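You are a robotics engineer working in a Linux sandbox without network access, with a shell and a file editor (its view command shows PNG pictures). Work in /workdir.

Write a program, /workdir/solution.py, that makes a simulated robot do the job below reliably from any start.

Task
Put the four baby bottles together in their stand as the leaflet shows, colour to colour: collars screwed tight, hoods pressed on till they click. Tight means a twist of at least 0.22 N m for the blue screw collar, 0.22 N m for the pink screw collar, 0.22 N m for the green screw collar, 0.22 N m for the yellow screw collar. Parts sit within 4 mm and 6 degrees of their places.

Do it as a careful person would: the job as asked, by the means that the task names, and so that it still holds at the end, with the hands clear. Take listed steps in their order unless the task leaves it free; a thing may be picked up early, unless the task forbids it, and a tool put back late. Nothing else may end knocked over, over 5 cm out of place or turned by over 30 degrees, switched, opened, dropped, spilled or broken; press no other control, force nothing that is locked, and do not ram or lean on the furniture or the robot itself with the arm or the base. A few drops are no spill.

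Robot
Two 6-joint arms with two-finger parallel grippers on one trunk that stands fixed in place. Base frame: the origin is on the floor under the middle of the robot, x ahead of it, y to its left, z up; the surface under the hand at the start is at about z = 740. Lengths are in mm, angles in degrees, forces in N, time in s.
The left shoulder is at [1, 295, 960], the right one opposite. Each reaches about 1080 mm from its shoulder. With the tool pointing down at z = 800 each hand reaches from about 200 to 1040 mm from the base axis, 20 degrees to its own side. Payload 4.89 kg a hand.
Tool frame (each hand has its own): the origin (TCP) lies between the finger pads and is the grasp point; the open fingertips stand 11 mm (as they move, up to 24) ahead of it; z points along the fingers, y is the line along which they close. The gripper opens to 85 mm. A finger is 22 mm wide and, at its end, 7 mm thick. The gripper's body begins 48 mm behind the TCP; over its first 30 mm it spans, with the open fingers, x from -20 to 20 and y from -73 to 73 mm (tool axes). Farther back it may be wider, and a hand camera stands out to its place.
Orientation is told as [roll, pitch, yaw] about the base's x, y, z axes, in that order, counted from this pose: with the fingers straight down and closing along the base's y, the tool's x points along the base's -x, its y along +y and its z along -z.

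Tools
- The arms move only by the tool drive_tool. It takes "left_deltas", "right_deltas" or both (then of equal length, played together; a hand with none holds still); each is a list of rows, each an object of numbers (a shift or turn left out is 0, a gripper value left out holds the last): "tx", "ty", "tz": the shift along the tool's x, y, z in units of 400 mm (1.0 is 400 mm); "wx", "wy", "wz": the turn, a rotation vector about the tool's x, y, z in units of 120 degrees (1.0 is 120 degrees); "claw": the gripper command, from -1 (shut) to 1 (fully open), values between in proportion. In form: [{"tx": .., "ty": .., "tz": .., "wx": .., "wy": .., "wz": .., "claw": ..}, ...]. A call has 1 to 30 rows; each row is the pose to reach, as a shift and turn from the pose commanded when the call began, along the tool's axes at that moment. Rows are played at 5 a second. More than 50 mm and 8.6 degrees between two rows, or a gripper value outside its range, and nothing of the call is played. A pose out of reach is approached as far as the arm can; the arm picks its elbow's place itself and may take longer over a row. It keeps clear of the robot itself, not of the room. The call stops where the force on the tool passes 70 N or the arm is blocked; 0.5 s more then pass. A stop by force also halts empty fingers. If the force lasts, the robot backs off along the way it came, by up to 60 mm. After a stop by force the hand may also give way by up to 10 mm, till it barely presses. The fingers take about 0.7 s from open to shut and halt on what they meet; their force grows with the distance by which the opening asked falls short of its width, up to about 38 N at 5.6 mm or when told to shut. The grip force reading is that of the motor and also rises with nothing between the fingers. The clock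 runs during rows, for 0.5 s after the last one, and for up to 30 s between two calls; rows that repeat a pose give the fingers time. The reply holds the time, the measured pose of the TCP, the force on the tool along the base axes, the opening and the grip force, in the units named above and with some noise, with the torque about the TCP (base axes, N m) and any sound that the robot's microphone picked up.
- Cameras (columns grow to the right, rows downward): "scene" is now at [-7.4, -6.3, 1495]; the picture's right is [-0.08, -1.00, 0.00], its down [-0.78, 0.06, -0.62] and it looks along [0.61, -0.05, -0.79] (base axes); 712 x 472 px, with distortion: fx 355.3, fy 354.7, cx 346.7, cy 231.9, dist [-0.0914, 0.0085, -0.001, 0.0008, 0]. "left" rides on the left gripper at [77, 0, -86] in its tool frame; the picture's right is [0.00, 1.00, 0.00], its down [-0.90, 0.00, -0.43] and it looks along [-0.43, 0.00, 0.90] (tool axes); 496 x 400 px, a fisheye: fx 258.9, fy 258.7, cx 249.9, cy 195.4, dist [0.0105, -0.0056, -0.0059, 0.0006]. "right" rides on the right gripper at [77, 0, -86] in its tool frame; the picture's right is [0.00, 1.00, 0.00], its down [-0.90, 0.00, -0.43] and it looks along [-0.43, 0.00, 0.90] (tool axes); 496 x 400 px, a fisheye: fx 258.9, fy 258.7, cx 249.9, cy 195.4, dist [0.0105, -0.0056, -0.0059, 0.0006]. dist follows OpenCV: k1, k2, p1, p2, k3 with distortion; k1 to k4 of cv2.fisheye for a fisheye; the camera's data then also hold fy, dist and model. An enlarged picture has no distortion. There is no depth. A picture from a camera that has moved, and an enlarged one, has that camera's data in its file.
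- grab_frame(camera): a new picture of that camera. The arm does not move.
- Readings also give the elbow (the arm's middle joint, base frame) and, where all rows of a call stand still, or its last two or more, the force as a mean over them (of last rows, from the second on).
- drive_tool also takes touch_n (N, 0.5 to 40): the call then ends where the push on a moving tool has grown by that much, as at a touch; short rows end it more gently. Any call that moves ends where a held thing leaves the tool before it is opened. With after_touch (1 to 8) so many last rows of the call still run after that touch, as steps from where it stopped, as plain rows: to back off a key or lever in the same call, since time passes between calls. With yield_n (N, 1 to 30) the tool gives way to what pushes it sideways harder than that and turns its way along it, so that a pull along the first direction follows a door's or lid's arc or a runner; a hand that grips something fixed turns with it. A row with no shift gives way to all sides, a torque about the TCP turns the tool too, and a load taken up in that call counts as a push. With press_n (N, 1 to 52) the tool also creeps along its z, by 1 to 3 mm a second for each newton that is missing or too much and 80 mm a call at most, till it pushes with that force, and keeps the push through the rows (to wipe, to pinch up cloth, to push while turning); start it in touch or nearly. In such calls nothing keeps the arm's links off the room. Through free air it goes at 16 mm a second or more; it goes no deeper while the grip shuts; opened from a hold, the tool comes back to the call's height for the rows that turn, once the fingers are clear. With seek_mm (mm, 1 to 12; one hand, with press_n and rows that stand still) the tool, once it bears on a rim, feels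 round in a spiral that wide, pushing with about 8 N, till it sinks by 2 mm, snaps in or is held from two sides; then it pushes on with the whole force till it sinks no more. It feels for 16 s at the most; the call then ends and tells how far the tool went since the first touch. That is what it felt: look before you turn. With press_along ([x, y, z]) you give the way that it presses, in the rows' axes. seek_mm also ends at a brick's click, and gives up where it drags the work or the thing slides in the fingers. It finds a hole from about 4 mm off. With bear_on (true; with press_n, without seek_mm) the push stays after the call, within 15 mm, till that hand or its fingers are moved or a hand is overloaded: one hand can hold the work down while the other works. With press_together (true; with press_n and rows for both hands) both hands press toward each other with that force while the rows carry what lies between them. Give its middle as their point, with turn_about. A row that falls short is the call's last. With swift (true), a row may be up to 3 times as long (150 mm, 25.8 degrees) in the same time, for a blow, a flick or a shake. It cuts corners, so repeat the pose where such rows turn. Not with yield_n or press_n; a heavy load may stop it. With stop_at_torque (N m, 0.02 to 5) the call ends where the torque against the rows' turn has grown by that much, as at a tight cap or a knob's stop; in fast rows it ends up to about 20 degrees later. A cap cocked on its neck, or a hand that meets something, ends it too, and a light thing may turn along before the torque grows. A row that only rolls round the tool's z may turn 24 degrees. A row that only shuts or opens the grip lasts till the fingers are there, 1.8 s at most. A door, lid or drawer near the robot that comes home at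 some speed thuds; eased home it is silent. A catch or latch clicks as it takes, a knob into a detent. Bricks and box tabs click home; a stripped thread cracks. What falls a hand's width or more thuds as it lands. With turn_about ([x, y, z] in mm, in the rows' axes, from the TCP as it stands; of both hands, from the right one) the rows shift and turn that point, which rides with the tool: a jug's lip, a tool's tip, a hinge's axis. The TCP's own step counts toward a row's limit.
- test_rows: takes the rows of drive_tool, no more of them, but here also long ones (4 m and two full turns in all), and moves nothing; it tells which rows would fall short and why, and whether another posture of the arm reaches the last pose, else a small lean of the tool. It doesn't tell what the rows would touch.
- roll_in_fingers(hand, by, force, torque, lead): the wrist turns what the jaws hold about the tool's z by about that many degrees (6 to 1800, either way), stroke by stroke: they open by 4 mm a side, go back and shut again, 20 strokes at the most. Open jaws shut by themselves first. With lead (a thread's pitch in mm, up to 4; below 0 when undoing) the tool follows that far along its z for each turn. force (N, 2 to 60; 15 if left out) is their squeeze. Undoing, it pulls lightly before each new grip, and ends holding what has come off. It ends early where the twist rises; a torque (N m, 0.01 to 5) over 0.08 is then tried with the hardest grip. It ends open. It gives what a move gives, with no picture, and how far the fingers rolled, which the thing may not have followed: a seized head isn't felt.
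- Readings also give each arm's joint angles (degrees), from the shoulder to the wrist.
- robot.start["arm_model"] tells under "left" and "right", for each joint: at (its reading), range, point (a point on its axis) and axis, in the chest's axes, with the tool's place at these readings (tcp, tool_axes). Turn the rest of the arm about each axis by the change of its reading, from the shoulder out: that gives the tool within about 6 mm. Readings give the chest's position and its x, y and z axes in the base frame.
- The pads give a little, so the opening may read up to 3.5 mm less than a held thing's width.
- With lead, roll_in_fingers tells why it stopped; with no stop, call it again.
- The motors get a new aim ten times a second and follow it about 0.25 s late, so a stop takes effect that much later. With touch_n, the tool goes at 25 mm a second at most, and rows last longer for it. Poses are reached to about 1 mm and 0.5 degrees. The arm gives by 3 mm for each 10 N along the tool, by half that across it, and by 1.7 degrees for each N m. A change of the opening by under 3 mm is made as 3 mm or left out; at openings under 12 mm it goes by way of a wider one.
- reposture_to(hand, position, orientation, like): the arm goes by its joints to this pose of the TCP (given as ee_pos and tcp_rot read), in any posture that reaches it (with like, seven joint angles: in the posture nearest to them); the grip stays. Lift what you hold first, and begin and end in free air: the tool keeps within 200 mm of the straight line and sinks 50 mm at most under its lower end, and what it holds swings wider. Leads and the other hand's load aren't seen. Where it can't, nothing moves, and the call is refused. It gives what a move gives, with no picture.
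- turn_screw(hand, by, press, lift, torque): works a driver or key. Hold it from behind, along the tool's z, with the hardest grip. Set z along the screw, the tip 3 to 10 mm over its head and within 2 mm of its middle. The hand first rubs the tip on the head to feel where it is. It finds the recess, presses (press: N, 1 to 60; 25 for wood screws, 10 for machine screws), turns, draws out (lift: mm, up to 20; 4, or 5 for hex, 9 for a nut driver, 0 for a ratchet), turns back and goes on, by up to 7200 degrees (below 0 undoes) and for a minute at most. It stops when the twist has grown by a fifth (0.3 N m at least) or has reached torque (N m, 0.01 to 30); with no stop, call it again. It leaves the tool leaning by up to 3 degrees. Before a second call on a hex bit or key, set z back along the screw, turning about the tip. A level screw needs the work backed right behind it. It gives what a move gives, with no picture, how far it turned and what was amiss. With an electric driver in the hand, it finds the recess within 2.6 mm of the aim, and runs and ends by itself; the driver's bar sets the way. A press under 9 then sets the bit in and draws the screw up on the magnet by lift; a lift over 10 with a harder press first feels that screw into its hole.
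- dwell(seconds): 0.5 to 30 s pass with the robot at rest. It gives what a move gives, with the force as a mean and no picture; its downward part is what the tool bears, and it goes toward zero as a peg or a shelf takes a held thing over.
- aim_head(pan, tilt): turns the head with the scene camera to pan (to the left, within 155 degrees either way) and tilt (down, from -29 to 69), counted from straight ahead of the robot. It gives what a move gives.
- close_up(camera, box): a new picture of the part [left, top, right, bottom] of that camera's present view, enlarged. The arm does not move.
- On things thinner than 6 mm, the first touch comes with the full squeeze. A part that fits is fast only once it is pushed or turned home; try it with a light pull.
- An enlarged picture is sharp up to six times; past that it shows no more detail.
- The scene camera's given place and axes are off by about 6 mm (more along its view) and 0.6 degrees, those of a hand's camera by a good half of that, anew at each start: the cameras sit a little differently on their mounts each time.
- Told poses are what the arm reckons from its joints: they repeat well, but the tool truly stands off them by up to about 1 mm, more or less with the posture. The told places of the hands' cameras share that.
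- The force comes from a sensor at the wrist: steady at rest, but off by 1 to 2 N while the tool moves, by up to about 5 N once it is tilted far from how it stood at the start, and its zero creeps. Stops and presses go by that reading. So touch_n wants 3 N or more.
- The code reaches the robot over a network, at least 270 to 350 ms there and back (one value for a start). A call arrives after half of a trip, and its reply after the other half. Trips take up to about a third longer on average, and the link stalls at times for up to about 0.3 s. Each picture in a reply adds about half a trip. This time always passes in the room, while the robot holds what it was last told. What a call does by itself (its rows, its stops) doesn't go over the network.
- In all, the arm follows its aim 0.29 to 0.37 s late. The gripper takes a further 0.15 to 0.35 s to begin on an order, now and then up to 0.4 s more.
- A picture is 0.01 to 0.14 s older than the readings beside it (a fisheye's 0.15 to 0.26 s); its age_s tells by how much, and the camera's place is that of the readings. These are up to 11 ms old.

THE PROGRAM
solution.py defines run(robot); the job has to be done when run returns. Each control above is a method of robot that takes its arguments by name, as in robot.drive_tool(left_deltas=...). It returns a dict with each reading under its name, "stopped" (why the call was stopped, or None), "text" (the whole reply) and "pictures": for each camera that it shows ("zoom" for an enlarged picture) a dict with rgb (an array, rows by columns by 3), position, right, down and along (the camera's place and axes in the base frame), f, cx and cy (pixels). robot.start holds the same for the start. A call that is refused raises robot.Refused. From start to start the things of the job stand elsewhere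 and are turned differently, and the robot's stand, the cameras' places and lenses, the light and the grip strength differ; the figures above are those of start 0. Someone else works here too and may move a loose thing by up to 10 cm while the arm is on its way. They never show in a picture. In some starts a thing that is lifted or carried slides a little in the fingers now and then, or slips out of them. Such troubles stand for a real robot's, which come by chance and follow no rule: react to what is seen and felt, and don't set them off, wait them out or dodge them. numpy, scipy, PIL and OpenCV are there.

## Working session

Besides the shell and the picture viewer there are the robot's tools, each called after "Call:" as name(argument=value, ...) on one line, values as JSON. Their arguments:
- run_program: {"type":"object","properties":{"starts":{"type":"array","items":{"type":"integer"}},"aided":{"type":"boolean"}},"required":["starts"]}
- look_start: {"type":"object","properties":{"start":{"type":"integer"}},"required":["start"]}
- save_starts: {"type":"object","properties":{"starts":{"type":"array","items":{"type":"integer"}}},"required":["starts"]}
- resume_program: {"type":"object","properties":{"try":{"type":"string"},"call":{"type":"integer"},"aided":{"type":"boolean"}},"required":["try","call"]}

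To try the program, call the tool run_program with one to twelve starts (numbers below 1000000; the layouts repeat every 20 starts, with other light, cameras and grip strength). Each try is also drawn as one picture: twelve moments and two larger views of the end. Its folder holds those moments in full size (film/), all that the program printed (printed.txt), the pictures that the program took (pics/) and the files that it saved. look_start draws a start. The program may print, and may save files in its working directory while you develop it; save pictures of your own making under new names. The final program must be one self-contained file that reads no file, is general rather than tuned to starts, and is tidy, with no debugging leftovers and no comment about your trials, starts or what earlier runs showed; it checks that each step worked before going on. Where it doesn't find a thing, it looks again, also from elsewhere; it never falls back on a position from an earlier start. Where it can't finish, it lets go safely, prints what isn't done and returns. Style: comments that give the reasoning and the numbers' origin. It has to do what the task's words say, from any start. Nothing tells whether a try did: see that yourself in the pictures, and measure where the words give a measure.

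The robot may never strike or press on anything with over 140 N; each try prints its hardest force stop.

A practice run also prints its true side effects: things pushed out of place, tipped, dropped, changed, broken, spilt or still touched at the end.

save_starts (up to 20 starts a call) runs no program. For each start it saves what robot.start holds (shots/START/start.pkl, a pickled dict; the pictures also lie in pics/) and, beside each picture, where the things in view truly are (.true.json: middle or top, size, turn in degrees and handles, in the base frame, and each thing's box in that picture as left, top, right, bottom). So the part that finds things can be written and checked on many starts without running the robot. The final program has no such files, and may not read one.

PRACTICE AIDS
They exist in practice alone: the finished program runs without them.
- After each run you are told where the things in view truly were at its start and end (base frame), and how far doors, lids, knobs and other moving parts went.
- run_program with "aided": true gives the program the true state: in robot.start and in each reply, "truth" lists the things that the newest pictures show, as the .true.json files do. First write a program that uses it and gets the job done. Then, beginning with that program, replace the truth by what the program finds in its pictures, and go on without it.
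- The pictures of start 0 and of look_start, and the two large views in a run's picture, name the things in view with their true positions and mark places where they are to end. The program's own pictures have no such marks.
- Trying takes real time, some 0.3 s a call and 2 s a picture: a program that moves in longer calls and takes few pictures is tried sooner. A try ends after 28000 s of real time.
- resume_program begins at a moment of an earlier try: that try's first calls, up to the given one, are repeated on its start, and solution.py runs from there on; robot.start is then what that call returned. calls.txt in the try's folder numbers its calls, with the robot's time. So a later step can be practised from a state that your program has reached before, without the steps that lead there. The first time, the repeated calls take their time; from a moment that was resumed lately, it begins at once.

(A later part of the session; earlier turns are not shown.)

```bash
cd /workdir; cat dev/src/g_job.py
```

```text
# ---------------------------------------------------------------------------- the job

STEPS = ("bottle", "vent", "teat", "collar", "hood")  # the leaflet's order
SEEN = 0.5       # support from which a part counts as seen; a plain view gives 0.7 to 0.9
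TWIST = 0.34     # N m: half as much again as the 0.22 asked for, which covers the sensor's noise
THREAD = 3.0     # mm a turn; a collar runs down by two turns
MISHAPS = 25     # after so many the job is given up


class Job:
    def __init__(self, robot):
        self.bench = Bench()
        self.rig = Rig(robot, self.bench)
        self.planner = Planner(self.rig)
        self.tight, self.clicked = set(), set()
        self.mishaps = 0

    # ------------------------------------------------------------------------ getting to know the place

    def prepare(self):
        rig, bench = self.rig, self.bench
        for hand in HANDS:  # up and back from the start, where nothing is in the way
            rig.follow(hand, sweep(hand, rig.pose(hand), PARK[hand]), WIDE)
        whole = rig.picture("scene", np.array(list(product((100, 2500), (-2000, 2000), (0, 1400)))))
        whole.camera.cast = guess_cast(whole)
        whole.classify()
        bench.map_table(whole)
        bench.balance(whole)
        bench.find_stand(whole)
        self.survey()
        sightings = self.sight_rings(rig.picture("scene", around(bench.plate.place(0, 0, TABLE_Z + 30), 190)))
        # Views from four sides tell a camera's error on its mount from the stand's place.
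        for hand in HANDS:
            for index, (yaw, lean, distance) in enumerate([(0, 0, 320), (100, 0, 220), (0, 20, 220), (-100, 0, 220)]):
                point = np.r_[bench.plate.centre + [0, 50 * SIDE[hand]], TABLE_Z + 39]
                like = turn([0, 0, yaw - 25 * SIDE[hand]]) @ turn([0, -lean, 0]) @ DOWN
                view = rig.look(hand, point, distance, 105 if index else 220, like, bench.seated)
                if not index:
                    bench.balance(view)
                    bench.find_stand(view)
                sightings += self.sight_rings(view)
                self.calibrate(sightings)
        bench.map_table(whole.locate())
        bench.loose = []

    def sight_rings(self, view):
        """(view, ring's number, pixel of its top's centre) for each ring in plain view."""
        sightings = []
        for index, colour in enumerate(COLOURS):
            ring = self.bench.stacks[colour][0]
            support, ring = measure(ring, [view], (9, 9, 4), 1, 10, ring.shape.sunk)
            if support > SEEN and visible_edges(view, ring, -1)[-1] > 0.85:
                sightings.append((view, index, view.pixel(ring.at(ring.shape.height))))
        return sightings

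    def calibrate(self, sightings):
        """Solve for the cameras' errors and the stand's place together."""
        cameras, plate = list(self.rig.cameras.values()), self.bench.plate
        spread = np.repeat([6, 0.6, 3.5, 0.35, 3.5, 0.35], 3)  # as the task gives them
        top = TABLE_Z + MAT + PLATE + SHAPES["ring"].height

        def residuals(x):
            for camera, error in zip(cameras, x[:18].reshape(3, 6)):
                camera.error = error
            stand, misses = Patch(x[18:20], x[20], PLATE_HALF), [x[:18] / spread]
            for view, index, pixel in sightings:
                point = stand.place((index - 1.5) * PITCH, 0, top)
                misses.append((view.locate().pixel(point) - pixel) / max(0.4 * view.scale(point), 1))
            return np.concatenate(misses)

        x = least_squares(residuals, np.r_[(*(camera.error for camera in cameras), plate.centre, plate.heading)],
                          loss="soft_l1", f_scale=2).x
        residuals(x)
        self.bench.set_stand(Patch(x[18:20], x[20], PLATE_HALF))

    def survey(self):
        """Find the loose parts with the head, in two halves that overlap."""
        self.rig.park(*HANDS)
        mat = self.bench.mat
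        for side in (1, -1):
            area = [mat.place(ahead, side * across, TABLE_Z + up) for across in (-70, mat.half[1] + 150)
                    for ahead, up in ((-mat.half[0] - 50, 0), (mat.half[0] + 220, 110))]
            self.bench.update(self.rig.picture("scene", np.array(area)))

    # ------------------------------------------------------------------------ picking up

    def gauge(self, rough, view):
        """Measure a loose part closely and put it in the list instead of the rough one."""
        bench = self.bench

        def tried(guess):
            return measure(guess, [view], (8, 8, 3), 6 if guess.kind == "bottle" else 20, 6)

        bench.hide_blockers(view, rough)
        support, part = tried(rough)
        if support < 0.7 or rough.tilt > 45:
            options = candidates(view, rough.colour, [rough.kind], bench.floor, np.zeros_like(view.hidden))
            guesses = [guess for _, guess in sorted(options, key=lambda item: -item[0]) if guess.is_near(rough)]
            guesses = guesses[:3] + [guess for guess in guesses[3:] if guess.tilt < 1]
            support, part = max([(support, part), *map(tried, guesses)], key=lambda item: item[0])
        bench.loose.remove(rough)
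        if support < SEEN:
            raise Mishap(f"the {rough} is not where it was")
        # What it rests on tells its height better than its size in the picture does.
        floors = {bench.floor(point) for point in around(part.centre, 12 if part.tilt < 4 else 30)}
        floor = min(floors, key=lambda level: abs(level - part.lowest))
        if abs(floor - part.lowest) < 6:
            flat = part.tilt < 4 or (part.kind == "bottle" and part.tilt > 84)
            axis = part.axis if not flat else UP if part.tilt < 4 else unit(part.axis * [1, 1, 0])
            part = measure(part.resting(part.centre, floor, axis), [view], (4, 4, 0.3), 0.5 if flat else 3, 5)[1]
        bench.loose.append(part)
        return part

    def find(self, hop):
        """Look down on the hop's part and its neighbours, and measure it."""
        rig, part = self.rig, hop.part
        self.bench.update(rig.look(hop.hand, part.centre, 260, 150, hop.pick, [part]))
        alike = [other for other in self.bench.loose if (other.kind, other.colour) == (part.kind, part.colour)]
        rough = min(alike, key=lambda other: np.linalg.norm(other.centre - part.centre), default=None)
        if rough is None or np.linalg.norm(rough.centre - part.centre) > 45:
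            raise Mishap(f"the {part} is not where it was")
        return self.gauge(rough, self.close_view(hop.hand, rough))

    def close_view(self, hand, *parts):
        return self.rig.picture(hand, np.vstack([
            part.circles([(r + 9, z + dz) for r, z in part.shape.outline for dz in (-5, 5)], 8) for part in parts]))

    def pick(self, part, colour):
        """Take up a measured part. Returns the hop that it is on."""
        rig, grasp = self.rig, GRASPS[part.kind]
        for _ in range(4):
            hop = self.planner.route([part], [colour])
            if hop is None:
                raise Mishap(f"there is no way to take the {part}")
            hand, held = hop.hand, in_hand(part, hop.slant)
            rig.park(other_hand(hand))
            rig.travel(hand, pose_for(held, part, hop.pick).backed(stand_off(part)), grasp.opening)
            part, before = self.gauge(part, self.close_view(hand, part)), part
            if angle(part.axis, before.axis) < 5 and np.linalg.norm(part.centre - before.centre) < 4:
                break
        else:
            raise Mishap(f"the {part} looks different each time")
        pose = pose_for(held, part, hop.pick)
        rig.slide(hand, pose.backed(stand_off(part) - 8))
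        if rig.feel(hand, pose, 5) > 2.5:
            raise Mishap(f"the fingers met something on the way to the {part}")
        held = rig.pose(hand).to_tool(part)
        rig.grip(hand, grasp.squeeze)
        self.bench.loose.remove(part)
        if not grasp.width - 5 < rig.gap(hand) < 2 * part.shape.radius + 2.5:
            raise Mishap(f"the fingers did not get the {part}")
        # The pads have brought it into the middle between them.
        rig.held[hand] = held.moved([0, -held.at(grasp.height)[1], 0])
        rig.slide(hand, rig.pose(hand).shifted(self.planner.lift(part) * UP))
        return hop

    # ------------------------------------------------------------------------ putting down

    def check_held(self, hand, view):
        """Measure the part in the fingers. Returns how far (mm) it has slid."""
        rig = self.rig
        prior = rig.pose(hand).to_base(rig.held[hand])
        firm = measure(prior, [view], (0.7, 0.7, 0.7), 1.5, 1.5)
        free = measure(prior, [view], (4, 4, 4), 10, 9)
        # The fingers hide much of it, so the pose from the grasp stands unless the picture is plain.
        support, part = free if free[0] > firm[0] + 0.06 else firm
        if support < 0.4:
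            raise Mishap(f"the {prior} is not seen in the fingers")
        rig.held[hand] = rig.pose(hand).to_tool(part)
        return max(np.linalg.norm(part.at(height) - prior.at(height)) for height in (0, part.shape.height))

    def check_top(self, colour, view, loose=(3, 3, 0.5)):
        """Measure the top part of this stack anew, if enough of it shows."""
        stack = self.bench.stacks[colour]
        top = stack[-1]
        self.bench.hide_blockers(view, top)
        if visible_edges(view, top, top.shape.sunk)[-1] > 0.3:
            support, part = measure(top, [view], loose, 1, 7, top.shape.sunk)
            if support < SEEN - 0.05:
                raise Mishap(f"the {top} is not where it was in the stand")
            stack[-1] = part

    def put(self, hop):
        """Bring the held part to the hop's goal and let go. Returns it if it sits wrongly."""
        rig, hand, goal = self.rig, hop.hand, hop.goal
        grasp, stack = GRASPS[goal.kind], self.bench.stacks[hop.colour]
        lift = self.planner.lift(goal)
        for _ in range(5):
            over = pose_for(rig.held[hand], goal, hop.place).shifted(lift * UP)
            rig.travel(hand, over.shifted(aside(over, goal.pos)))
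            view = self.close_view(hand, rig.pose(hand).to_base(rig.held[hand]), stack[-1] if hop.final else goal)
            slid = self.check_held(hand, view)
            if hop.final:
                held, meant = rig.held[hand], in_hand(goal, hop.slant)
                if np.linalg.norm(held.at(grasp.height) - meant.at(grasp.height)) > goal.shape.height / 6 + 2 \
                        or angle(held.axis, meant.axis) > 14:
                    return self.put(self.planner.set_down(hand, hop.colour))  # to grasp it anew
                view.paint_part(view.hidden, rig.pose(hand).to_base(held), grow=1.5)
                self.check_top(hop.colour, view)
                goal = self.planner.seat(goal, hop.colour)
            if slid > 5:
                continue
            pose = pose_for(rig.held[hand], goal, hop.place).shifted(grasp.drop * hop.final * UP)
            rim = stack[-1].at(stack[-1].shape.height)[2] - goal.pos[2] if hop.final else 5
            rig.follow(hand, stacked([line(rig.pose(hand), pose.shifted(lift * UP), 7),
                                      line(pose.shifted(lift * UP), pose.shifted((rim + 7) * UP), 10)]))
            short = rig.feel(hand, pose, 7)
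            if rig.gap(hand) < grasp.width - 5:
                raise Mishap(f"the {goal} has left the fingers")
            if short < 4.2 or not hop.final:
                break
            rig.slide(hand, pose.shifted(lift * UP))
        else:
            raise Mishap(f"the {goal} does not go onto its seat")
        rig.grip(hand, grasp.opening)
        rig.held[hand] = None
        clear = rig.pose(hand).backed(stand_off(goal))
        rig.slide(hand, clear)
        if not hop.final:
            self.bench.loose.append(goal)
            return None
        rig.slide(hand, clear.shifted(aside(clear, goal.pos) / 2))
        view = self.close_view(hand, goal)
        self.bench.hide_blockers(view, goal)
        support, part = measure(goal, [view], (3, 3, 2), 10, 9, goal.shape.sunk)
        if support < SEEN:
            raise Mishap(f"the {goal} is not seen on its seat")
        # The task allows 4 mm and 6 degrees; a part that has caught on a rim is off by more.
        if part.tilt > 9 or np.linalg.norm((part.at(grasp.height) - goal.at(grasp.height)) / [3, 3, 6]) > 1:
            self.bench.loose.append(part)
            return part
        stack.append(replace(goal, pos=np.r_[part.centre[:2], goal.pos[2]]))
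        return None

    def advance(self, kind, colours):
        """Carry one part of this kind to its seat, or one hop nearer."""
        parts = [part for part in self.bench.loose if part.kind == kind and part.colour in (*colours, "white", "amber")]
        if not parts:
            raise Mishap(f"no {kind} is in sight")
        # A lying bottle goes in with a tilted hand, best while the other rings are empty.
        lying = [part for part in parts if kind == "bottle" and part.tilt > 45]
        hop = self.planner.route(lying, colours) or self.planner.route(parts, colours)
        if not hop:
            raise Mishap(f"there is no way to take a {kind}")
        part = self.find(hop)
        for _ in range(3):
            part = self.put(self.pick(part, hop.colour))
            if part is None:
                return
        raise Mishap(f"the {part} does not sit straight")

    # ------------------------------------------------------------------------ screwing and pressing

    def tighten(self, colour):
        """One hand holds the bottle, which would spin in its ring; the other screws the collar on."""
        rig, stack, grasp = self.rig, self.bench.stacks[colour], GRASPS["collar"]
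        upright = max(HANDS, key=lambda hand: -rig.pose(hand).rot[2, 2] - rig.pose(hand).pos[2] / 5000)
        plan = self.planner.clamp(colour, upright)
        if plan is None:
            raise Mishap(f"there is no room to hold the {colour} bottle")
        hand, rot, clamp = plan
        holder, held = other_hand(hand), in_hand(stack[-1], 0)
        if hand != upright:
            rig.park(hand, holder)
        rig.travel(hand, pose_for(held, stack[-1], rot).backed(60), grasp.opening)
        self.check_top(colour, self.close_view(hand, stack[-1]))
        rig.travel(holder, clamp.backed(90), GRASPS["bottle"].opening)
        # From the side, the holder's camera sees well how high the collar is, and how far to the left.
        _, before = measure(stack[-1], [self.close_view(holder, stack[-1])], (1.5, 1.5, 3), 2, 7)
        clamp = clamp.shifted(clamp.rot[:, 1] * ((before.centre - clamp.pos) @ clamp.rot[:, 1]))
        if rig.feel(holder, clamp, 5) > 3:
            raise Mishap(f"the hand met something on the way to the {colour} bottle")
        rig.grip(holder, SHUT)
        self.check_top(colour, self.close_view(hand, stack[-1]))
        pose = pose_for(held, stack[-1], rot)
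        rig.slide(hand, pose.backed(40))
        if rig.feel(hand, pose, 5) > 3:
            raise Mishap(f"the fingers met something on the way to the {colour} collar")
        twist = 0.0
        for _ in range(3):
            rig.call("roll_in_fingers", hand=hand, by=760, force=30, torque=0.26, lead=THREAD)
            twist = self.pull_tight(hand)
            if twist >= TWIST:
                break
        rig.grip(hand, grasp.opening)
        rig.grip(holder, GRASPS["bottle"].opening)
        rig.slide(hand, rig.pose(hand).backed(65))
        rig.slide(holder, rig.pose(holder).backed(90))
        home = replace(before, pos=np.r_[before.pos[:2], stack[0].pos[2] + SEAT["collar"] - 2 * THREAD])
        support, collar = measure(home, [self.close_view(holder, home)], (1.5, 1.5, 3), 4, 8)
        stack[-1] = replace(stack[-1], pos=np.r_[stack[-1].pos[:2], collar.pos[2]])
        if twist < TWIST or support < SEEN or collar.pos[2] > home.pos[2] + 2.5 or collar.tilt > 4.5:
            raise Mishap(f"the {colour} collar is not down and tight")
        stack[-1].pos[2] = home.pos[2]
        print(f"{colour} collar: {twist:.2f} N m")
        self.tight.add(colour)

    def pull_tight(self, hand):
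        """Turn on in small steps, reading the twist at rest after each. Returns the last one."""
        rig = self.rig
        rig.grip(hand, GRASPS["collar"].opening - 4)
        if abs(roll := Posture(hand, stacked([rig.pose(hand)])).roll[0]) > 100:
            rig.slide(hand, Pose(rig.pose(hand).pos, rig.pose(hand).rot @ turn((np.sign(roll) * 100 - roll) * UP)))

        def torque():
            return np.mean([rig.call("dwell", seconds=0.5)[f"{hand}_wrist_torque"][2] for _ in range(2)])

        zero, twist = torque(), 0.0
        rig.grip(hand, SHUT)
        for _ in range(7):
            # The twist grows by 0.025 N m a degree once the collar bears on the teat.
            step = np.clip((TWIST + 0.03 - twist) / 0.025, 2, 8)
            rig.call("drive_tool", **{f"{hand}_deltas": [{"wz": step * share / 120} for share in (0.5, 1)]})
            twist = torque() - zero
            if twist >= TWIST:
                break
        return twist

    def press(self, colour):
        """Push the hood home with the shut fingertips, and listen for its click."""
        rig, hood = self.rig, self.bench.stacks[colour][-1]
        ways = self.planner.holds(hood, (0,))
        if not ways:
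            raise Mishap(f"no hand gets over the {colour} hood")
        hand, _ = min(ways, key=lambda way: np.linalg.norm(rig.pose(way[0]).pos - hood.pos))
        rot = swing(rig.pose(hand).rot[:, 2], -UP) @ rig.pose(hand).rot
        if Posture(hand, stacked([Pose(hood.at(90), rot)])).spare[0] < 3:
            rot = ways[hand, 0][1]
        top = Pose(hood.at(hood.shape.height + fingertip(SHUT)), rot)
        rig.park(other_hand(hand))
        rig.travel(hand, top.backed(14))
        self.check_top(colour, self.close_view(hand, hood), (3, 3, 1))
        top.pos[:2] = self.bench.stacks[colour][-1].centre[:2]
        rig.grip(hand, SHUT)
        snaps = rig.snaps
        rig.feel(hand, top.backed(-2), 4)
        for force in (26, 34, 44):  # a hood takes 15 to 20 N
            if rig.snaps == snaps:
                rig.call("drive_tool", **{f"{hand}_deltas": [{}] * 4}, press_n=force)
        rig.slide(hand, top.backed(35))
        if rig.snaps == snaps:
            raise NotDone(f"the {colour} hood did not click")
        self.clicked.add(colour)

    # ------------------------------------------------------------------------ the whole

    def withdraw(self):
        """Get both hands out of wherever they are, keeping only what is properly held."""
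        rig = self.rig
        rig.call("dwell", seconds=1.5)  # whatever fell comes to rest
        for hand in sorted(HANDS, key=lambda hand: rig.pose(hand).rot[2, 2]):
            held = rig.held[hand]
            if held is not None and rig.gap(hand) < GRASPS[held.kind].width - 5:
                rig.held[hand] = held = None
            if np.linalg.norm(rig.pose(hand).pos - PARK[hand].pos) > 10:
                if held is None and rig.reading[f"{hand}_grip_force"] > 3:
                    rig.grip(hand, min(max(rig.gap(hand) + 14, 45), WIDE))
                pose = rig.pose(hand)
                rig.drive(hand, line(pose, pose.backed(60) if held is None else pose.shifted(40 * UP), 20))

    def recover(self):
        """After a mishap: look at everything afresh, and put down what is still held."""
        rig, bench = self.rig, self.bench
        self.withdraw()
        rig.park(*HANDS)
        plate = bench.plate
        bench.find_stand(rig.picture("scene", around(plate.place(0, 0, TABLE_Z + 30), 330)))
        if np.linalg.norm(bench.plate.corners(0) - plate.corners(0), axis=1).max() < 15:
            bench.set_stand(plate)  # it has not moved, and was known better
        self.survey()
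        for hand in HANDS:
            if rig.held[hand] is not None:
                self.put(self.planner.set_down(hand, COLOURS[0]))

    def persist(self, action, *arguments):
        """Do one action; after a mishap, recover so that the caller can choose anew."""
        recovering = False
        while True:
            try:
                return self.recover() if recovering else action(*arguments)
            except (Mishap, self.rig.robot.Refused) as mishap:
                print(f"{self.rig.reading['t']:.0f} s: {mishap}")
                self.mishaps += 1
                if self.mishaps > MISHAPS:
                    raise NotDone(f"too many mishaps, last: {mishap}") from mishap
                recovering = True

    def lacking(self, kind):
        return [colour for colour in COLOURS if kind not in [part.kind for part in self.bench.stacks.get(colour, ())]]

    def assemble(self):
        self.prepare()
        for kind in STEPS:
            self.persist(self.survey)
            while self.lacking(kind):
                self.persist(self.advance, kind, self.lacking(kind))
                while todo := set(COLOURS) - set(self.lacking("hood")) - self.clicked:
                    self.persist(self.press, todo.pop())
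            while kind == "collar" and (todo := [colour for colour in COLOURS if colour not in self.tight]):
                self.persist(self.tighten, todo[0])
            print(f"{self.rig.reading['t']:.0f} s: the four {kind}s are in place")
        self.rig.park(*HANDS)

    def undone(self):
        missing = [f"{colour} {kind} not in place" for kind in STEPS for colour in self.lacking(kind)]
        missing += [f"{colour} collar not tight" for colour in COLOURS if colour not in self.tight]
        return missing + [f"{colour} hood not clicked" for colour in COLOURS if colour not in self.clicked]


def run(robot):
    job = Job(robot)
    try:
        job.assemble()
    except (NotDone, Mishap, robot.Refused) as reason:
        print(f"Stopping: {reason}")
        try:
            job.recover()
            job.rig.park(*HANDS)
        except (NotDone, Mishap, robot.Refused) as further:
            print(f"Could not clear the hands: {further}")
    print("Not done: " + "; ".join(job.undone()) if job.undone() else "All four bottles are assembled.")
```

```bash
cd /workdir; cat dev/hook.py dev/build.sh dev/vlib.py dev/sv.py dev/why.py dev/bundle.py
```

```text
# ===== development hook (not part of the final program) =====
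import os, time as _time, traceback as _tb, pickle as _pk
np.set_printoptions(precision=1, suppress=True, linewidth=200)
_S = {'n': 0, 'job': None, 'truth': None}
_logf = open('log.txt', 'w')
def _log(*a):
    j = _S['job']; print('%.0f' % (j.rig.reading['t'] if j else 0), *a, file=_logf, flush=True)
def _d(p): return '%s %s t%.1f' % (p, p.centre.round(1), p.tilt)
def _err(p):
    best = None
    for t in _S['truth'] or []:
        n = t['name']; k = 'hood' if 'hood' in n else 'collar' if 'collar' in n else 'vent' if 'vent' in n else 'teat' if 'teat' in n else 'bottle' if 'baby' in n else None
        d = p.centre - t['centre']
        if k == p.kind and np.linalg.norm(d) < 40 and (best is None or np.linalg.norm(d) < best[0]): best = np.linalg.norm(d), 'ERR %s tt%s' % (d.round(1), t['tilt'])
    return best[1] if best else ''
_measure = measure
def measure(prior, views, *a, **k):
    s, p = _measure(prior, views, *a, **k); v = views[-1]
    who = _tb.extract_stack()[-2].name
    v.drawn = getattr(v, 'drawn', []) + [(who, s, prior, p, a)]
    if who != 'sight_rings': _log('   m', v.n, who, _d(p), 'd', (p.centre - prior.centre).round(1), 's%.2f' % s, _err(p))
    return s, p
_picture = Rig.picture
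def _flush():
    v = _S.get('view')
    if v is not None:
        b = _S['job'].bench
        _pk.dump(dict(jpg=cv2.imencode('.png', v.rgb0[..., ::-1])[1], pic=v.pic, cast=v.camera.cast, error=v.camera.error, mount=v.mount, name=v.name, hidden=cv2.imencode('.png', v.hidden0)[1],
                      drawn=[(w, s, vars(a), vars(p), g) for w, s, a, p, g in getattr(v, 'drawn', [])], truth=v.truth, bench=v.bench,
                      after=[vars(p) for p in b.loose]), open('v%03d.pk' % v.n, 'wb'))
def _bench(b):
    f = lambda q: None if q is None else (q.centre, q.heading, q.half)
    return dict(table=f(b.table), mat=f(b.mat), leaflet=f(b.leaflet), plate=f(b.plate), loose=[dict(vars(p)) for p in b.loose], stacks={c: [dict(vars(p)) for p in s] for c, s in b.stacks.items()})
class _Spy:
    def __init__(s, r): s.r = r
    def __getattr__(s, n):
        a = getattr(s.r, n)
        if n in ('start', 'Refused'): return a
        def f(**k):
            r = a(**k); _S['calls'] = _S.get('calls', 0) + 1
            if n == 'close_up': _S['pic'] = r['pictures']['zoom']; _S['truth'] = r.get('truth')
            else:
                extra = [l for l in r['text'].split('\n') if l and not l.startswith(('left_', 'right_', 'chest', 'head', 't:', 'stops so', 'stopped in')) and 'joints allow' not in l]
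                if r['stopped'] or extra: _log('  !', _S['calls'], n, (r['stopped'] or '')[:110], [e[:140] for e in extra if not e.startswith('stopped')])
            return r
        return f
def _pic(self, name, points):
    _flush(); v = _picture(self, name, points); _S['n'] += 1; v.n = _S['n']; v.name = name; v.rgb0 = _S['pic']['rgb']; v.hidden0 = v.hidden.copy()
    v.pic = {k: x for k, x in _S['pic'].items() if k != 'rgb'}; v.truth = _S['truth']; v.bench = _bench(self.bench); _S['view'] = v
    return v
Rig.picture = _pic
def _wrap(cls, name, show):
    f = getattr(cls, name)
    def g(self, *a, **k):
        t = _time.process_time(); r = f(self, *a, **k); m = show(self, a, r)
        if m: _log(name, m, '(%.1fs)' % (_time.process_time() - t) if _time.process_time() - t > 1.5 else '')
        return r
    setattr(cls, name, g)
_wrap(Planner, 'route', lambda s, a, h: 'none' if not h else '%s %s slant %d cost %.0f -> %s %s #%d' % (_d(h.part), h.hand, h.slant, h.cost, h.colour, 'seat' if h.final else _d(h.goal), _S['calls']))
_wrap(Planner, 'clamp', lambda s, a, r: 'none' if not r else '%s %s %s %s #%d' % (a[0], r[0], r[2].pos, r[2].rot[:, 2].round(2), _S['calls']))
_wrap(Rig, 'feel', lambda s, a, r: '%s short %.1f off %s F %s' % (a[0], r, (s.pose(a[0]).pos - a[1].pos).round(1), s.reading[a[0] + '_contact_force']))
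_wrap(Rig, 'grip', lambda s, a, r: a[1] < 42 and '%s gap %.1f f %.0f F %s' % (a[0], s.gap(a[0]), s.reading[a[0] + '_grip_force'], s.reading[a[0] + '_contact_force']))
_wrap(Bench, 'update', lambda s, a, r: 'v%d n=%d ' % (a[0].n, len(s.loose)) + str({str(k): v for k, v in Counter(str(p) + ('*' if p.tilt > 45 else '') for p in s.loose).items() if '*' in k or v != (4 if k in ('vent', 'teat') else 1)}))
_wrap(Job, 'calibrate', lambda s, a, r: '%d %s stand %s %.1f' % (len(a[0]), [c.error.round(2) for c in s.rig.cameras.values()], s.bench.plate.centre, s.bench.plate.heading))
_wrap(Job, 'pull_tight', lambda s, a, r: '%.2f z %.1f' % (r, s.rig.pose(a[0]).pos[2]))
_print = print
def print(*a, **k):
    if 'file' not in k: _log('>>>', *a, '#%d' % _S.get('calls', 0))
    _print(*a, **k)
_init = Job.__init__
def _jinit(self, robot): _init(self, robot); _S['job'] = self
Job.__init__ = _jinit
_run = run
def run(robot):
    try: _run(_Spy(robot))
    except Exception: _log(_tb.format_exc()); raise
    finally: _flush()
MISHAPS = 4
SEEN = 0.35
#!/bin/sh
cd /workdir; cat dev/src/[a-y]_*.py > solution.py
[ "$1" = dev ] && cat dev/hook.py >> solution.py
python3 -c "import ast;ast.parse(open('solution.py').read())"; wc -l solution.py
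import pickle,glob,sys,time
src=''.join(open(f).read() for f in sorted(glob.glob('/workdir/dev/src/[a-y]_*.py')))
exec(compile(src,'src','exec'))
sys.path.insert(0,'/workdir/dev')
from mont import mont
np.set_printoptions(precision=2,suppress=True,linewidth=200)
def load(path):
    P=pickle.load(open(path,'rb')); cams={c:Camera() for c in('scene','left','right')}
    V=[View(p,cams[p['cam']]) for p in P]
    for v,p in zip(V,P): v.p=p; v.tag=p['tag']
    V=[v for v in V if 'dist' not in v.p]
    st=np.array([t for t in P[0]['truth'] if 'stand' in t['name']][0]['centre'])
    for c,cam in cams.items():
        g=np.array([st+[dx,dy,-16] for dx in(-70,-110,-150) for dy in range(-300,300,10)]); s=[]
        for v in V:
            if v.camera is cam:
                u=v.pixel(g); ok=~v.is_hidden(u)&(v.sample(v.value,u)>35); s+=list(v.sample(v.chroma,u)[ok])
        if len(s)>3: cam.cast=np.median(s,0)-MAT_CHROMA
    for v in V: v.classify()
    return V
PAL=np.array([(70,90,120),(90,170,210),(255,255,255),(0,120,255),(0,255,255),(0,200,0),(255,100,0),(200,100,255),(0,0,0)],'u1')
def bgr(v): return np.clip(v.raw[...,::-1],0,255).astype('u1').copy()
def draw(v,parts,im=None,S=1,col=(0,0,255)):
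    im=bgr(v) if im is None else im
    if S!=1: im=cv2.resize(im,None,fx=S,fy=S,interpolation=cv2.INTER_CUBIC)
    for p in parts:
        pts,_,_=edge_points(v,p); u=v.pixel(pts)
        for q,h in zip(u,v.is_hidden(u)): cv2.circle(im,tuple(int(round(k)) for k in np.clip((q+.5)*S-.5,-5,5000)),1 if S>1 or v.scale(p.centre)>2 else 0,(255,0,255) if h else col,-1)
    return im
def crop(v,part,im,S=1,pad=1.15,out=300):
    u=v.pixel(part.circles(part.shape.outline,16)); c=(u.min(0)+u.max(0))/2*S; k=(u.max(0)-u.min(0)).max()/2*pad*S
    return cv2.warpAffine(im,np.float32([[out/2/k,0,out/2-c[0]*out/2/k],[0,out/2/k,out/2-c[1]*out/2/k]]),(out,out),flags=cv2.INTER_AREA)
def tpart(t):
    n=t['name']; kind='hood' if 'hood' in n else 'collar' if 'collar' in n else 'vent' if 'vent' in n else 'teat' if 'teat' in n else 'bottle' if 'baby' in n else 'stand'
    if kind=='stand': return None
    p=new_part(kind,n.split()[0]); return p.moved(np.array(t['centre'])-p.centre)
def pose_of(r,h): return Pose(np.array(r[h+'_ee_pos']),Rotation.from_euler('xyz',r[h+'_tcp_rot'],degrees=True).as_matrix()@DOWN)
def undist(p):
    K=np.array([[p['f'],0,p['cx']],[0,p.get('fy',p['f']),p['cy']],[0,0,1]]); N=K.copy(); N[1,1]=N[0,0]
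    return dict(p,rgb=cv2.undistort(p['rgb'],K,np.array(p['dist']),None,N)),K,N
def hide_robot(v,poses,gaps={'left':85,'right':85}):
    for h in HANDS:
        c,r=body_balls(Posture(h,stacked([poses[h]])),gaps[h]); hide_balls(v,c[0],r+12)
def show_bench(v,b,S=1):
    im=bgr(v); im[v.hidden>0]//=2
    if S!=1: im=cv2.resize(im,None,fx=S,fy=S,interpolation=cv2.INTER_CUBIC)
    brd=b.leaflet.corners(740); brd[2:,2]+=260
    for c in (b.table.corners(740),b.mat.corners(747),brd,b.plate.corners(757)):
        cv2.polylines(im,[np.int32(np.clip(v.pixel(c)*S,-3000,3000))[[0,1,3,2]]],True,(0,255,0),1)
    for p in b.loose+b.seated:
        pts,_,o=edge_points(v,p); u=v.pixel(pts[o])*S
        if len(u)>2 and np.abs(u).max()<3000:
            cv2.polylines(im,[cv2.convexHull(np.int32(u))],True,(0,0,255),1)
            if p.kind!='ring': cv2.putText(im,p.kind[0].upper()+('%d'%p.tilt if p.tilt>1 else ''),tuple(np.int32(u.max(0))),0,.4,(255,255,255),1)
    return im
def compare(b,T):
    out=[]
    for t in T:
        tp=tpart(t)
        if tp is None: out.append('stand %s'%(b.plate.centre-t['centre'][:2]).round()); continue
        c=[p for p in b.loose if p.kind==tp.kind and p.colour==tp.colour and np.linalg.norm(p.centre-tp.centre)<40]
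        if not c: out.append('MISS %s %s'%(tp,tp.centre))
        elif abs(c[0].tilt-t['tilt'])>40: out.append('TILT %s %d/%d'%(tp,c[0].tilt,t['tilt']))
    from collections import Counter
    n=Counter(str(p) for p in b.loose); out.append(str(len(b.loose))+str({k:v for k,v in n.items() if v!=(4 if k in('vent','teat') else 1)}))
    return '; '.join(out)
def loadv(run,n):
    d=pickle.load(open(glob.glob(f'/workdir/runs/{run}/v%03d.pk'%n)[0],'rb')); cam=Camera(); cam.cast=d['cast']; cam.error=d['error']
    v=View(dict(d['pic'],rgb=cv2.imdecode(d['jpg'],1)[...,::-1]),cam,d['mount']); v.hidden=cv2.imdecode(d['hidden'],0); v.d=d; v.rgb=cv2.imdecode(d['jpg'],1)
    v.drawn=[(w,s,Part(**a),Part(**p),g) for w,s,a,p,g in d['drawn']]; v.truth=d['truth']
    b=Bench(); B=d['bench']
    for k in ('table','mat','leaflet','plate'): setattr(b,k,B[k] and Patch(*B[k]))
    b.loose=[Part(**p) for p in B['loose']]; b.stacks={c:[Part(**p) for p in s] for c,s in B['stacks'].items()}; v.bench=b; v.after=[Part(**p) for p in d['after']]
    return v
def sheet(ims,cols,path='/workdir/dev/v.png'):
    h=max(i.shape[0] for i in ims); w=max(i.shape[1] for i in ims); rows=-(-len(ims)//cols); S=np.zeros((rows*h,cols*w,3),'u1')
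    for k,i in enumerate(ims): S[k//cols*h:k//cols*h+i.shape[0],k%cols*w:k%cols*w+i.shape[1]]=i
    cv2.imwrite(path,S)
"""sv.py RUN N[:k|r|b] ...  draws the last measure (or k-th; r raw; b bench; a all)"""
exec(open('/workdir/dev/vlib.py').read())
ims=[]
for a in sys.argv[2:]:
    n,_,k=a.partition(':'); v=loadv(sys.argv[1],int(n)); im=v.rgb.copy()
    if k=='b' or (not k and not v.drawn): v.bench.loose=v.after; im=show_bench(v,v.bench)
    elif k!='r':
        D=v.drawn if k=='a' else [v.drawn[int(k) if k else -1]]
        im=draw(v,[d[3] for d in D],im); cv2.putText(im,' '.join('%s %.2f'%(d[0],d[1]) for d in D[-2:]),(5,35),0,.5,(255,255,255),1)
    cv2.putText(im,n,(5,15),0,.5,(255,255,255),1); ims.append(im)
sheet(ims,min(len(ims),3 if ims[0].shape[1]<600 else 2))
"""why.py RUN N KIND [colour] : planner's view of the bench after picture N"""
exec(open('/workdir/dev/vlib.py').read())
class Fake:
    Refused=KeyError
    def __init__(s,r): s.start=r
def job(run,n):
    v=loadv(run,n); r=pickle.load(open('/workdir/shots/0/start.pkl','rb'))
    for h in HANDS: r[h+'_ee_pos']=PARK[h].pos
    j=Job(Fake(r)); j.bench.__dict__.update(v.bench.__dict__); j.bench.loose=v.after; return j,v
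def why(j,part,slants):
    pl=j.planner; grasp=GRASPS[part.kind]
    spins = Rotation.from_rotvec(np.radians(np.arange(0, 360, 15))[:, None] * part.axis).as_matrix()
    level = frame(part.axis, UP if part.tilt > 1 else AHEAD)
    for hand,slant in product(HANDS,slants):
        held=in_hand(part,slant); rots = spins @ level @ frame(held.axis, cross([0, 1, 0], held.axis)).T
        rots=rots[(-rots[:,2,2]>np.cos(np.radians(STEEPEST)))&(abs(rots[:,2,1])<.42)]
        if not len(rots): continue
        poses = Pose(part.pos - rots @ held.pos, rots)
        stations = [poses, poses.backed(25), poses.backed(stand_off(part)), poses.shifted(25 * UP), poses.shifted(pl.lift(part) * UP)]
        sp,g,r=(v.reshape(5,-1).min(0) for v in j.rig.room(hand,stacked(stations),grasp.opening,skip=[part],partner=Rig.parked(other_hand(hand))))
        k=np.argmax(np.minimum(np.minimum(sp,g),r)); print('  ',hand,slant,'best',sp[k].round(1),g[k].round(1),r[k].round(1),'max',sp.max().round(1),g.max().round(1),r.max().round(1))
if __name__=='__main__':
    j,v=job(sys.argv[1],int(sys.argv[2])); b=j.bench; print('leaflet',b.leaflet.centre,b.leaflet.heading,'mat',b.mat.centre,b.mat.half,'table',b.table.centre,b.table.half)
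    for p in b.loose:
        if p.kind==sys.argv[3] and (len(sys.argv)<5 or p.colour==sys.argv[4]):
            print(p,p.centre,p.axis); sl={*GRASPS[p.kind].slants,*(FALLEN_SLANTS if p.tilt>45 else ())}; why(j,p,sorted({k*s for s in sl for k in(1,-1)}))
"""bundle.py KIND RUN... : refit a profile from logged views of upright parts"""
exec(open('/workdir/dev/vlib.py').read())
def samples(kind,runs,whos=('tried','put','check_top','sight_rings','tighten')):
    out=[]
    for run in runs:
        for f in sorted(glob.glob(f'/workdir/runs/{run}/v*.pk')):
            d=pickle.load(open(f,'rb'))
            if d['name']=='scene': continue
            D=[x for x in d['drawn'] if x[3]['kind']==kind and x[0] in whos and x[1]>0.45 and x[3]['axis'][2]>0.995]
            if not D or (kind=='ring' and D[0][0]=='sight_rings'): continue
            v=loadv(f.split('/')[-2],int(f[-6:-3])); w,s,_,p,_=max(D,key=lambda x:x[1]); p=Part(**p)
            if kind=='ring': z=757
            else:
                T=[t for t in v.truth or [] if (q:=tpart(t)) is not None and q.kind==kind and np.linalg.norm(q.centre-p.centre)<9]
                if T and T[0]['tilt']>0: continue
                lv=[740,747]+[757+SEAT[kind]]+([846.5] if kind=='collar' else [])
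                z=min(lv,key=lambda l:abs(l-(T[0]['foot_top_z'][0] if T else p.pos[2])))
                if not T and abs(z-p.pos[2])>4: continue
            c=v.point(v.pixel(p.centre),z+p.shape.height/2); q=replace(p,pos=np.r_[c[:2],z],axis=UP)
            out.append(dict(v=v,p=q,free=p,key=(f.split('/')[-2].split('_')[1],d['name']),above=p.shape.sunk if w!='tried' else -1,w=w))
    return out
def observe(S,reach):
    v,p=S['v'],S['free']; points,pixels,normals,outer,_=visible_edges(v,p,S['above'])
    scale=v.scale(p.centre); span=max(reach*scale,2); steps=np.linspace(-1.2,1.2,49)*span
    st,ac=edge_strength(v,p.colour,pixels+steps[:,None,None]*normals,normals,outer,max(.18*scale,.8))
    crest=(ac>=np.roll(ac,1,0))&(ac>=np.roll(ac,-1,0)); sc=(st*crest*np.exp(-(steps[:,None]/span)**2)); sc[[0,-1]]=0; b=sc.argmax(0); i=np.arange(len(b))
    loops=p.shape.pieces+[[m[:2]] for m in p.shape.marks]
    H=np.array([(v.pixel(p.circles(l))@normals.T).max(0) for l in loops]); own=np.abs(H-np.sum(pixels*normals,1)).argmin(0)
    S.update(n=normals,o=np.sum(pixels*normals,1)+steps[b],t=(st*crest)[b,i],own=own,scale=scale)
if __name__=='__main__':
    kind=sys.argv[1]; A=samples(kind,sys.argv[2:]); keys=sorted({S['key'] for S in A}); print(len(A),keys)
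    sh=SHAPES[kind]; loops=[list(l) for l in sh.pieces]+[[m[:2]] for m in sh.marks]; x0=np.concatenate(loops).ravel().astype(float); cut=np.cumsum([len(l) for l in loops])[:-1]
    sig=np.where(np.isin(x0,(0,sh.height)),0.1,0.7); x=np.r_[x0,np.zeros(len(keys))]
    for it,reach in enumerate((1.0,.7,.5,.4)):
        for S in A: observe(S,reach)
        def res(x,keep=False):
            L=np.split(x[:len(x0)].reshape(-1,2),cut); R=[(x[:len(x0)]-x0)/sig,x[len(x0):]/0.4]
            for S in A:
                v=S['v']; p=S['p'].moved(UP*x[len(x0)+keys.index(S['key'])])
                def h(p): return np.array([(v.pixel(p.circles(l,48))@S['n'].T).max(0) for l in L])[S['own'],np.arange(len(S['o']))]
                r=(S['o']-h(p))/S['scale']; J=S['n']; w=S['t']**2*S.get('rw',1)
                d=np.linalg.solve(J.T@(J*w[:,None])+1e-6*np.eye(2),J.T@(r*w)); r=r-J@d
                if keep:
                    S['p']=S['p'].moved(v.point(v.pixel(p.centre)+d*S['scale'],p.centre[2])-p.centre); S['free']=S['p'].moved(UP*x[len(x0)+keys.index(S['key'])]); S['r']=r
                R.append(np.sign(r)*np.sqrt(np.log1p((r/.2)**2))*S['t']*np.sqrt(40/len(r)*min(1,20/len(A))))
            return np.concatenate(R)
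        res(x,True); x=least_squares(res,x,max_nfev=6,diff_step=None,x_scale=1).x; res(x,True)
        L=[[tuple(q) for q in l.round(2).tolist()] for l in np.split(x[:len(x0)].reshape(-1,2),cut)]
        n=len(sh.pieces); SHAPES[kind]=replace(sh,pieces=L[:n],marks=tuple(l[0]+tuple(m[2:]) for l,m in zip(L[n:],sh.marks)))
    print(L,x[len(x0):],'med',np.median(np.abs(np.concatenate([S['r'] for S in A]))))
    for k in range(len(L)): print(' loop',k,'trust %.2f'%np.mean(np.concatenate([(S['t']*np.exp(-(S['r']/.4)**2))[S['own']==k] for S in A])))
    # crease strength along the surface, on the side that faces the camera
    prof=np.array([q for l in L[:n] for q in l]+[(0,sh.height)]); prof=np.concatenate([np.linspace(a,b,max(int(np.linalg.norm(b-a)/.25),1),endpoint=False) for a,b in zip(prof,prof[1:])]); sc=np.zeros(len(prof))
    for S in A:
        v,p=S['v'],S['free']; P=p.circles(prof,48).reshape(len(prof),48,3); U=v.pixel(P); T=np.roll(U,-1,1)-np.roll(U,1,1); N=T[...,::-1]*[1,-1]/(np.linalg.norm(T,axis=2,keepdims=True)+1e-9)
        near=(P[0]-p.pos)[:,:2]@unit((v.eye-p.pos)[:2])>0
        st,_=edge_strength(v,p.colour,U.reshape(-1,2),N.reshape(-1,2),0,max(.18*S['scale'],.8)); sc+=st.reshape(len(prof),48)[:,near].mean(1)/len(A)
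    print('creases',[(*prof[i].round(1).tolist(),round(float(sc[i]),2)) for i in range(1,len(sc)-1) if sc[i]>=sc[max(i-3,0):i+4].max() and sc[i]>.28])
```

```bash
cd /workdir; cat runs/014_start1/log.txt | cut -c1-260; cat runs/014_start1/printed.txt; tail -5 runs/014_start1/calls.txt | cut -c1-200
```

```text
6 update v2 n=10 {'teat': 2} 
6 update v3 n=10 {'teat': 2} 
15 calibrate 8 [array([ 4.4,  1.2, -3. ,  0.3, -0.2, -0.1]), array([ 1.3, -2.1, -2.7,  0.2, -0. ,  0. ]), array([-0., -0.,  0.,  0.,  0., -0.])] stand [539.5  10.5] 270.5 
22 calibrate 11 [array([ 4.6,  1.3, -3.1,  0.4, -0.2, -0.2]), array([ 1.8, -2.4, -9. ,  0.1,  0.2, -0.1]), array([-0.,  0., -0.,  0.,  0.,  0.])] stand [539.8  10.8] 270.3 
27 calibrate 15 [array([ 4.3,  1.4, -3. ,  0.4, -0.2, -0.2]), array([ 0.2, -1.6, -9.4,  0.1,  0.5, -0. ]), array([ 0., -0.,  0., -0., -0.,  0.])] stand [539.3  11.3] 270.3 
32 calibrate 19 [array([ 4.3,  1.4, -3. ,  0.4, -0.2, -0.2]), array([-0.4, -1.3, -9.3,  0.2,  0.6, -0.1]), array([ 0.,  0., -0., -0., -0., -0.])] stand [539.2  11.2] 270.3 
32 >>> Stopping: the right hand cannot look at [539. -39. 779.] #14
44 update v10 n=10 {'teat': 2} 
44 update v11 n=10 {'teat': 2} 
44 >>> Not done: blue bottle not in place; pink bottle not in place; green bottle not in place; yellow bottle not in place; blue vent not in place; pink vent not in place; green vent not in place; yellow vent not in place; blue teat not in place; pink teat not
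Stopping: the right hand cannot look at [539. -39. 779.]
Not done: blue bottle not in place; pink bottle not in place; green bottle not in place; yellow bottle not in place; blue vent not in place; pink vent not in place; green vent not in place; yellow vent not in place; blue teat not in place; pink teat not in place; green teat not in place; yellow teat not in place; blue collar not in place; pink collar not in place; green collar not in place; yellow collar not in place; blue hood not in place; pink hood not in place; green hood not in place; yellow hood not in place; blue collar not tight; pink collar not tight; green collar not tight; yellow collar not tight; blue hood not clicked; pink hood not clicked; green hood not clicked; yellow hood not clicked
17 42.5 s drive_tool
18 44.2 s drive_tool
19 44.6 s close_up
20 46.4 s close_up
21 47.8 s close_up
```

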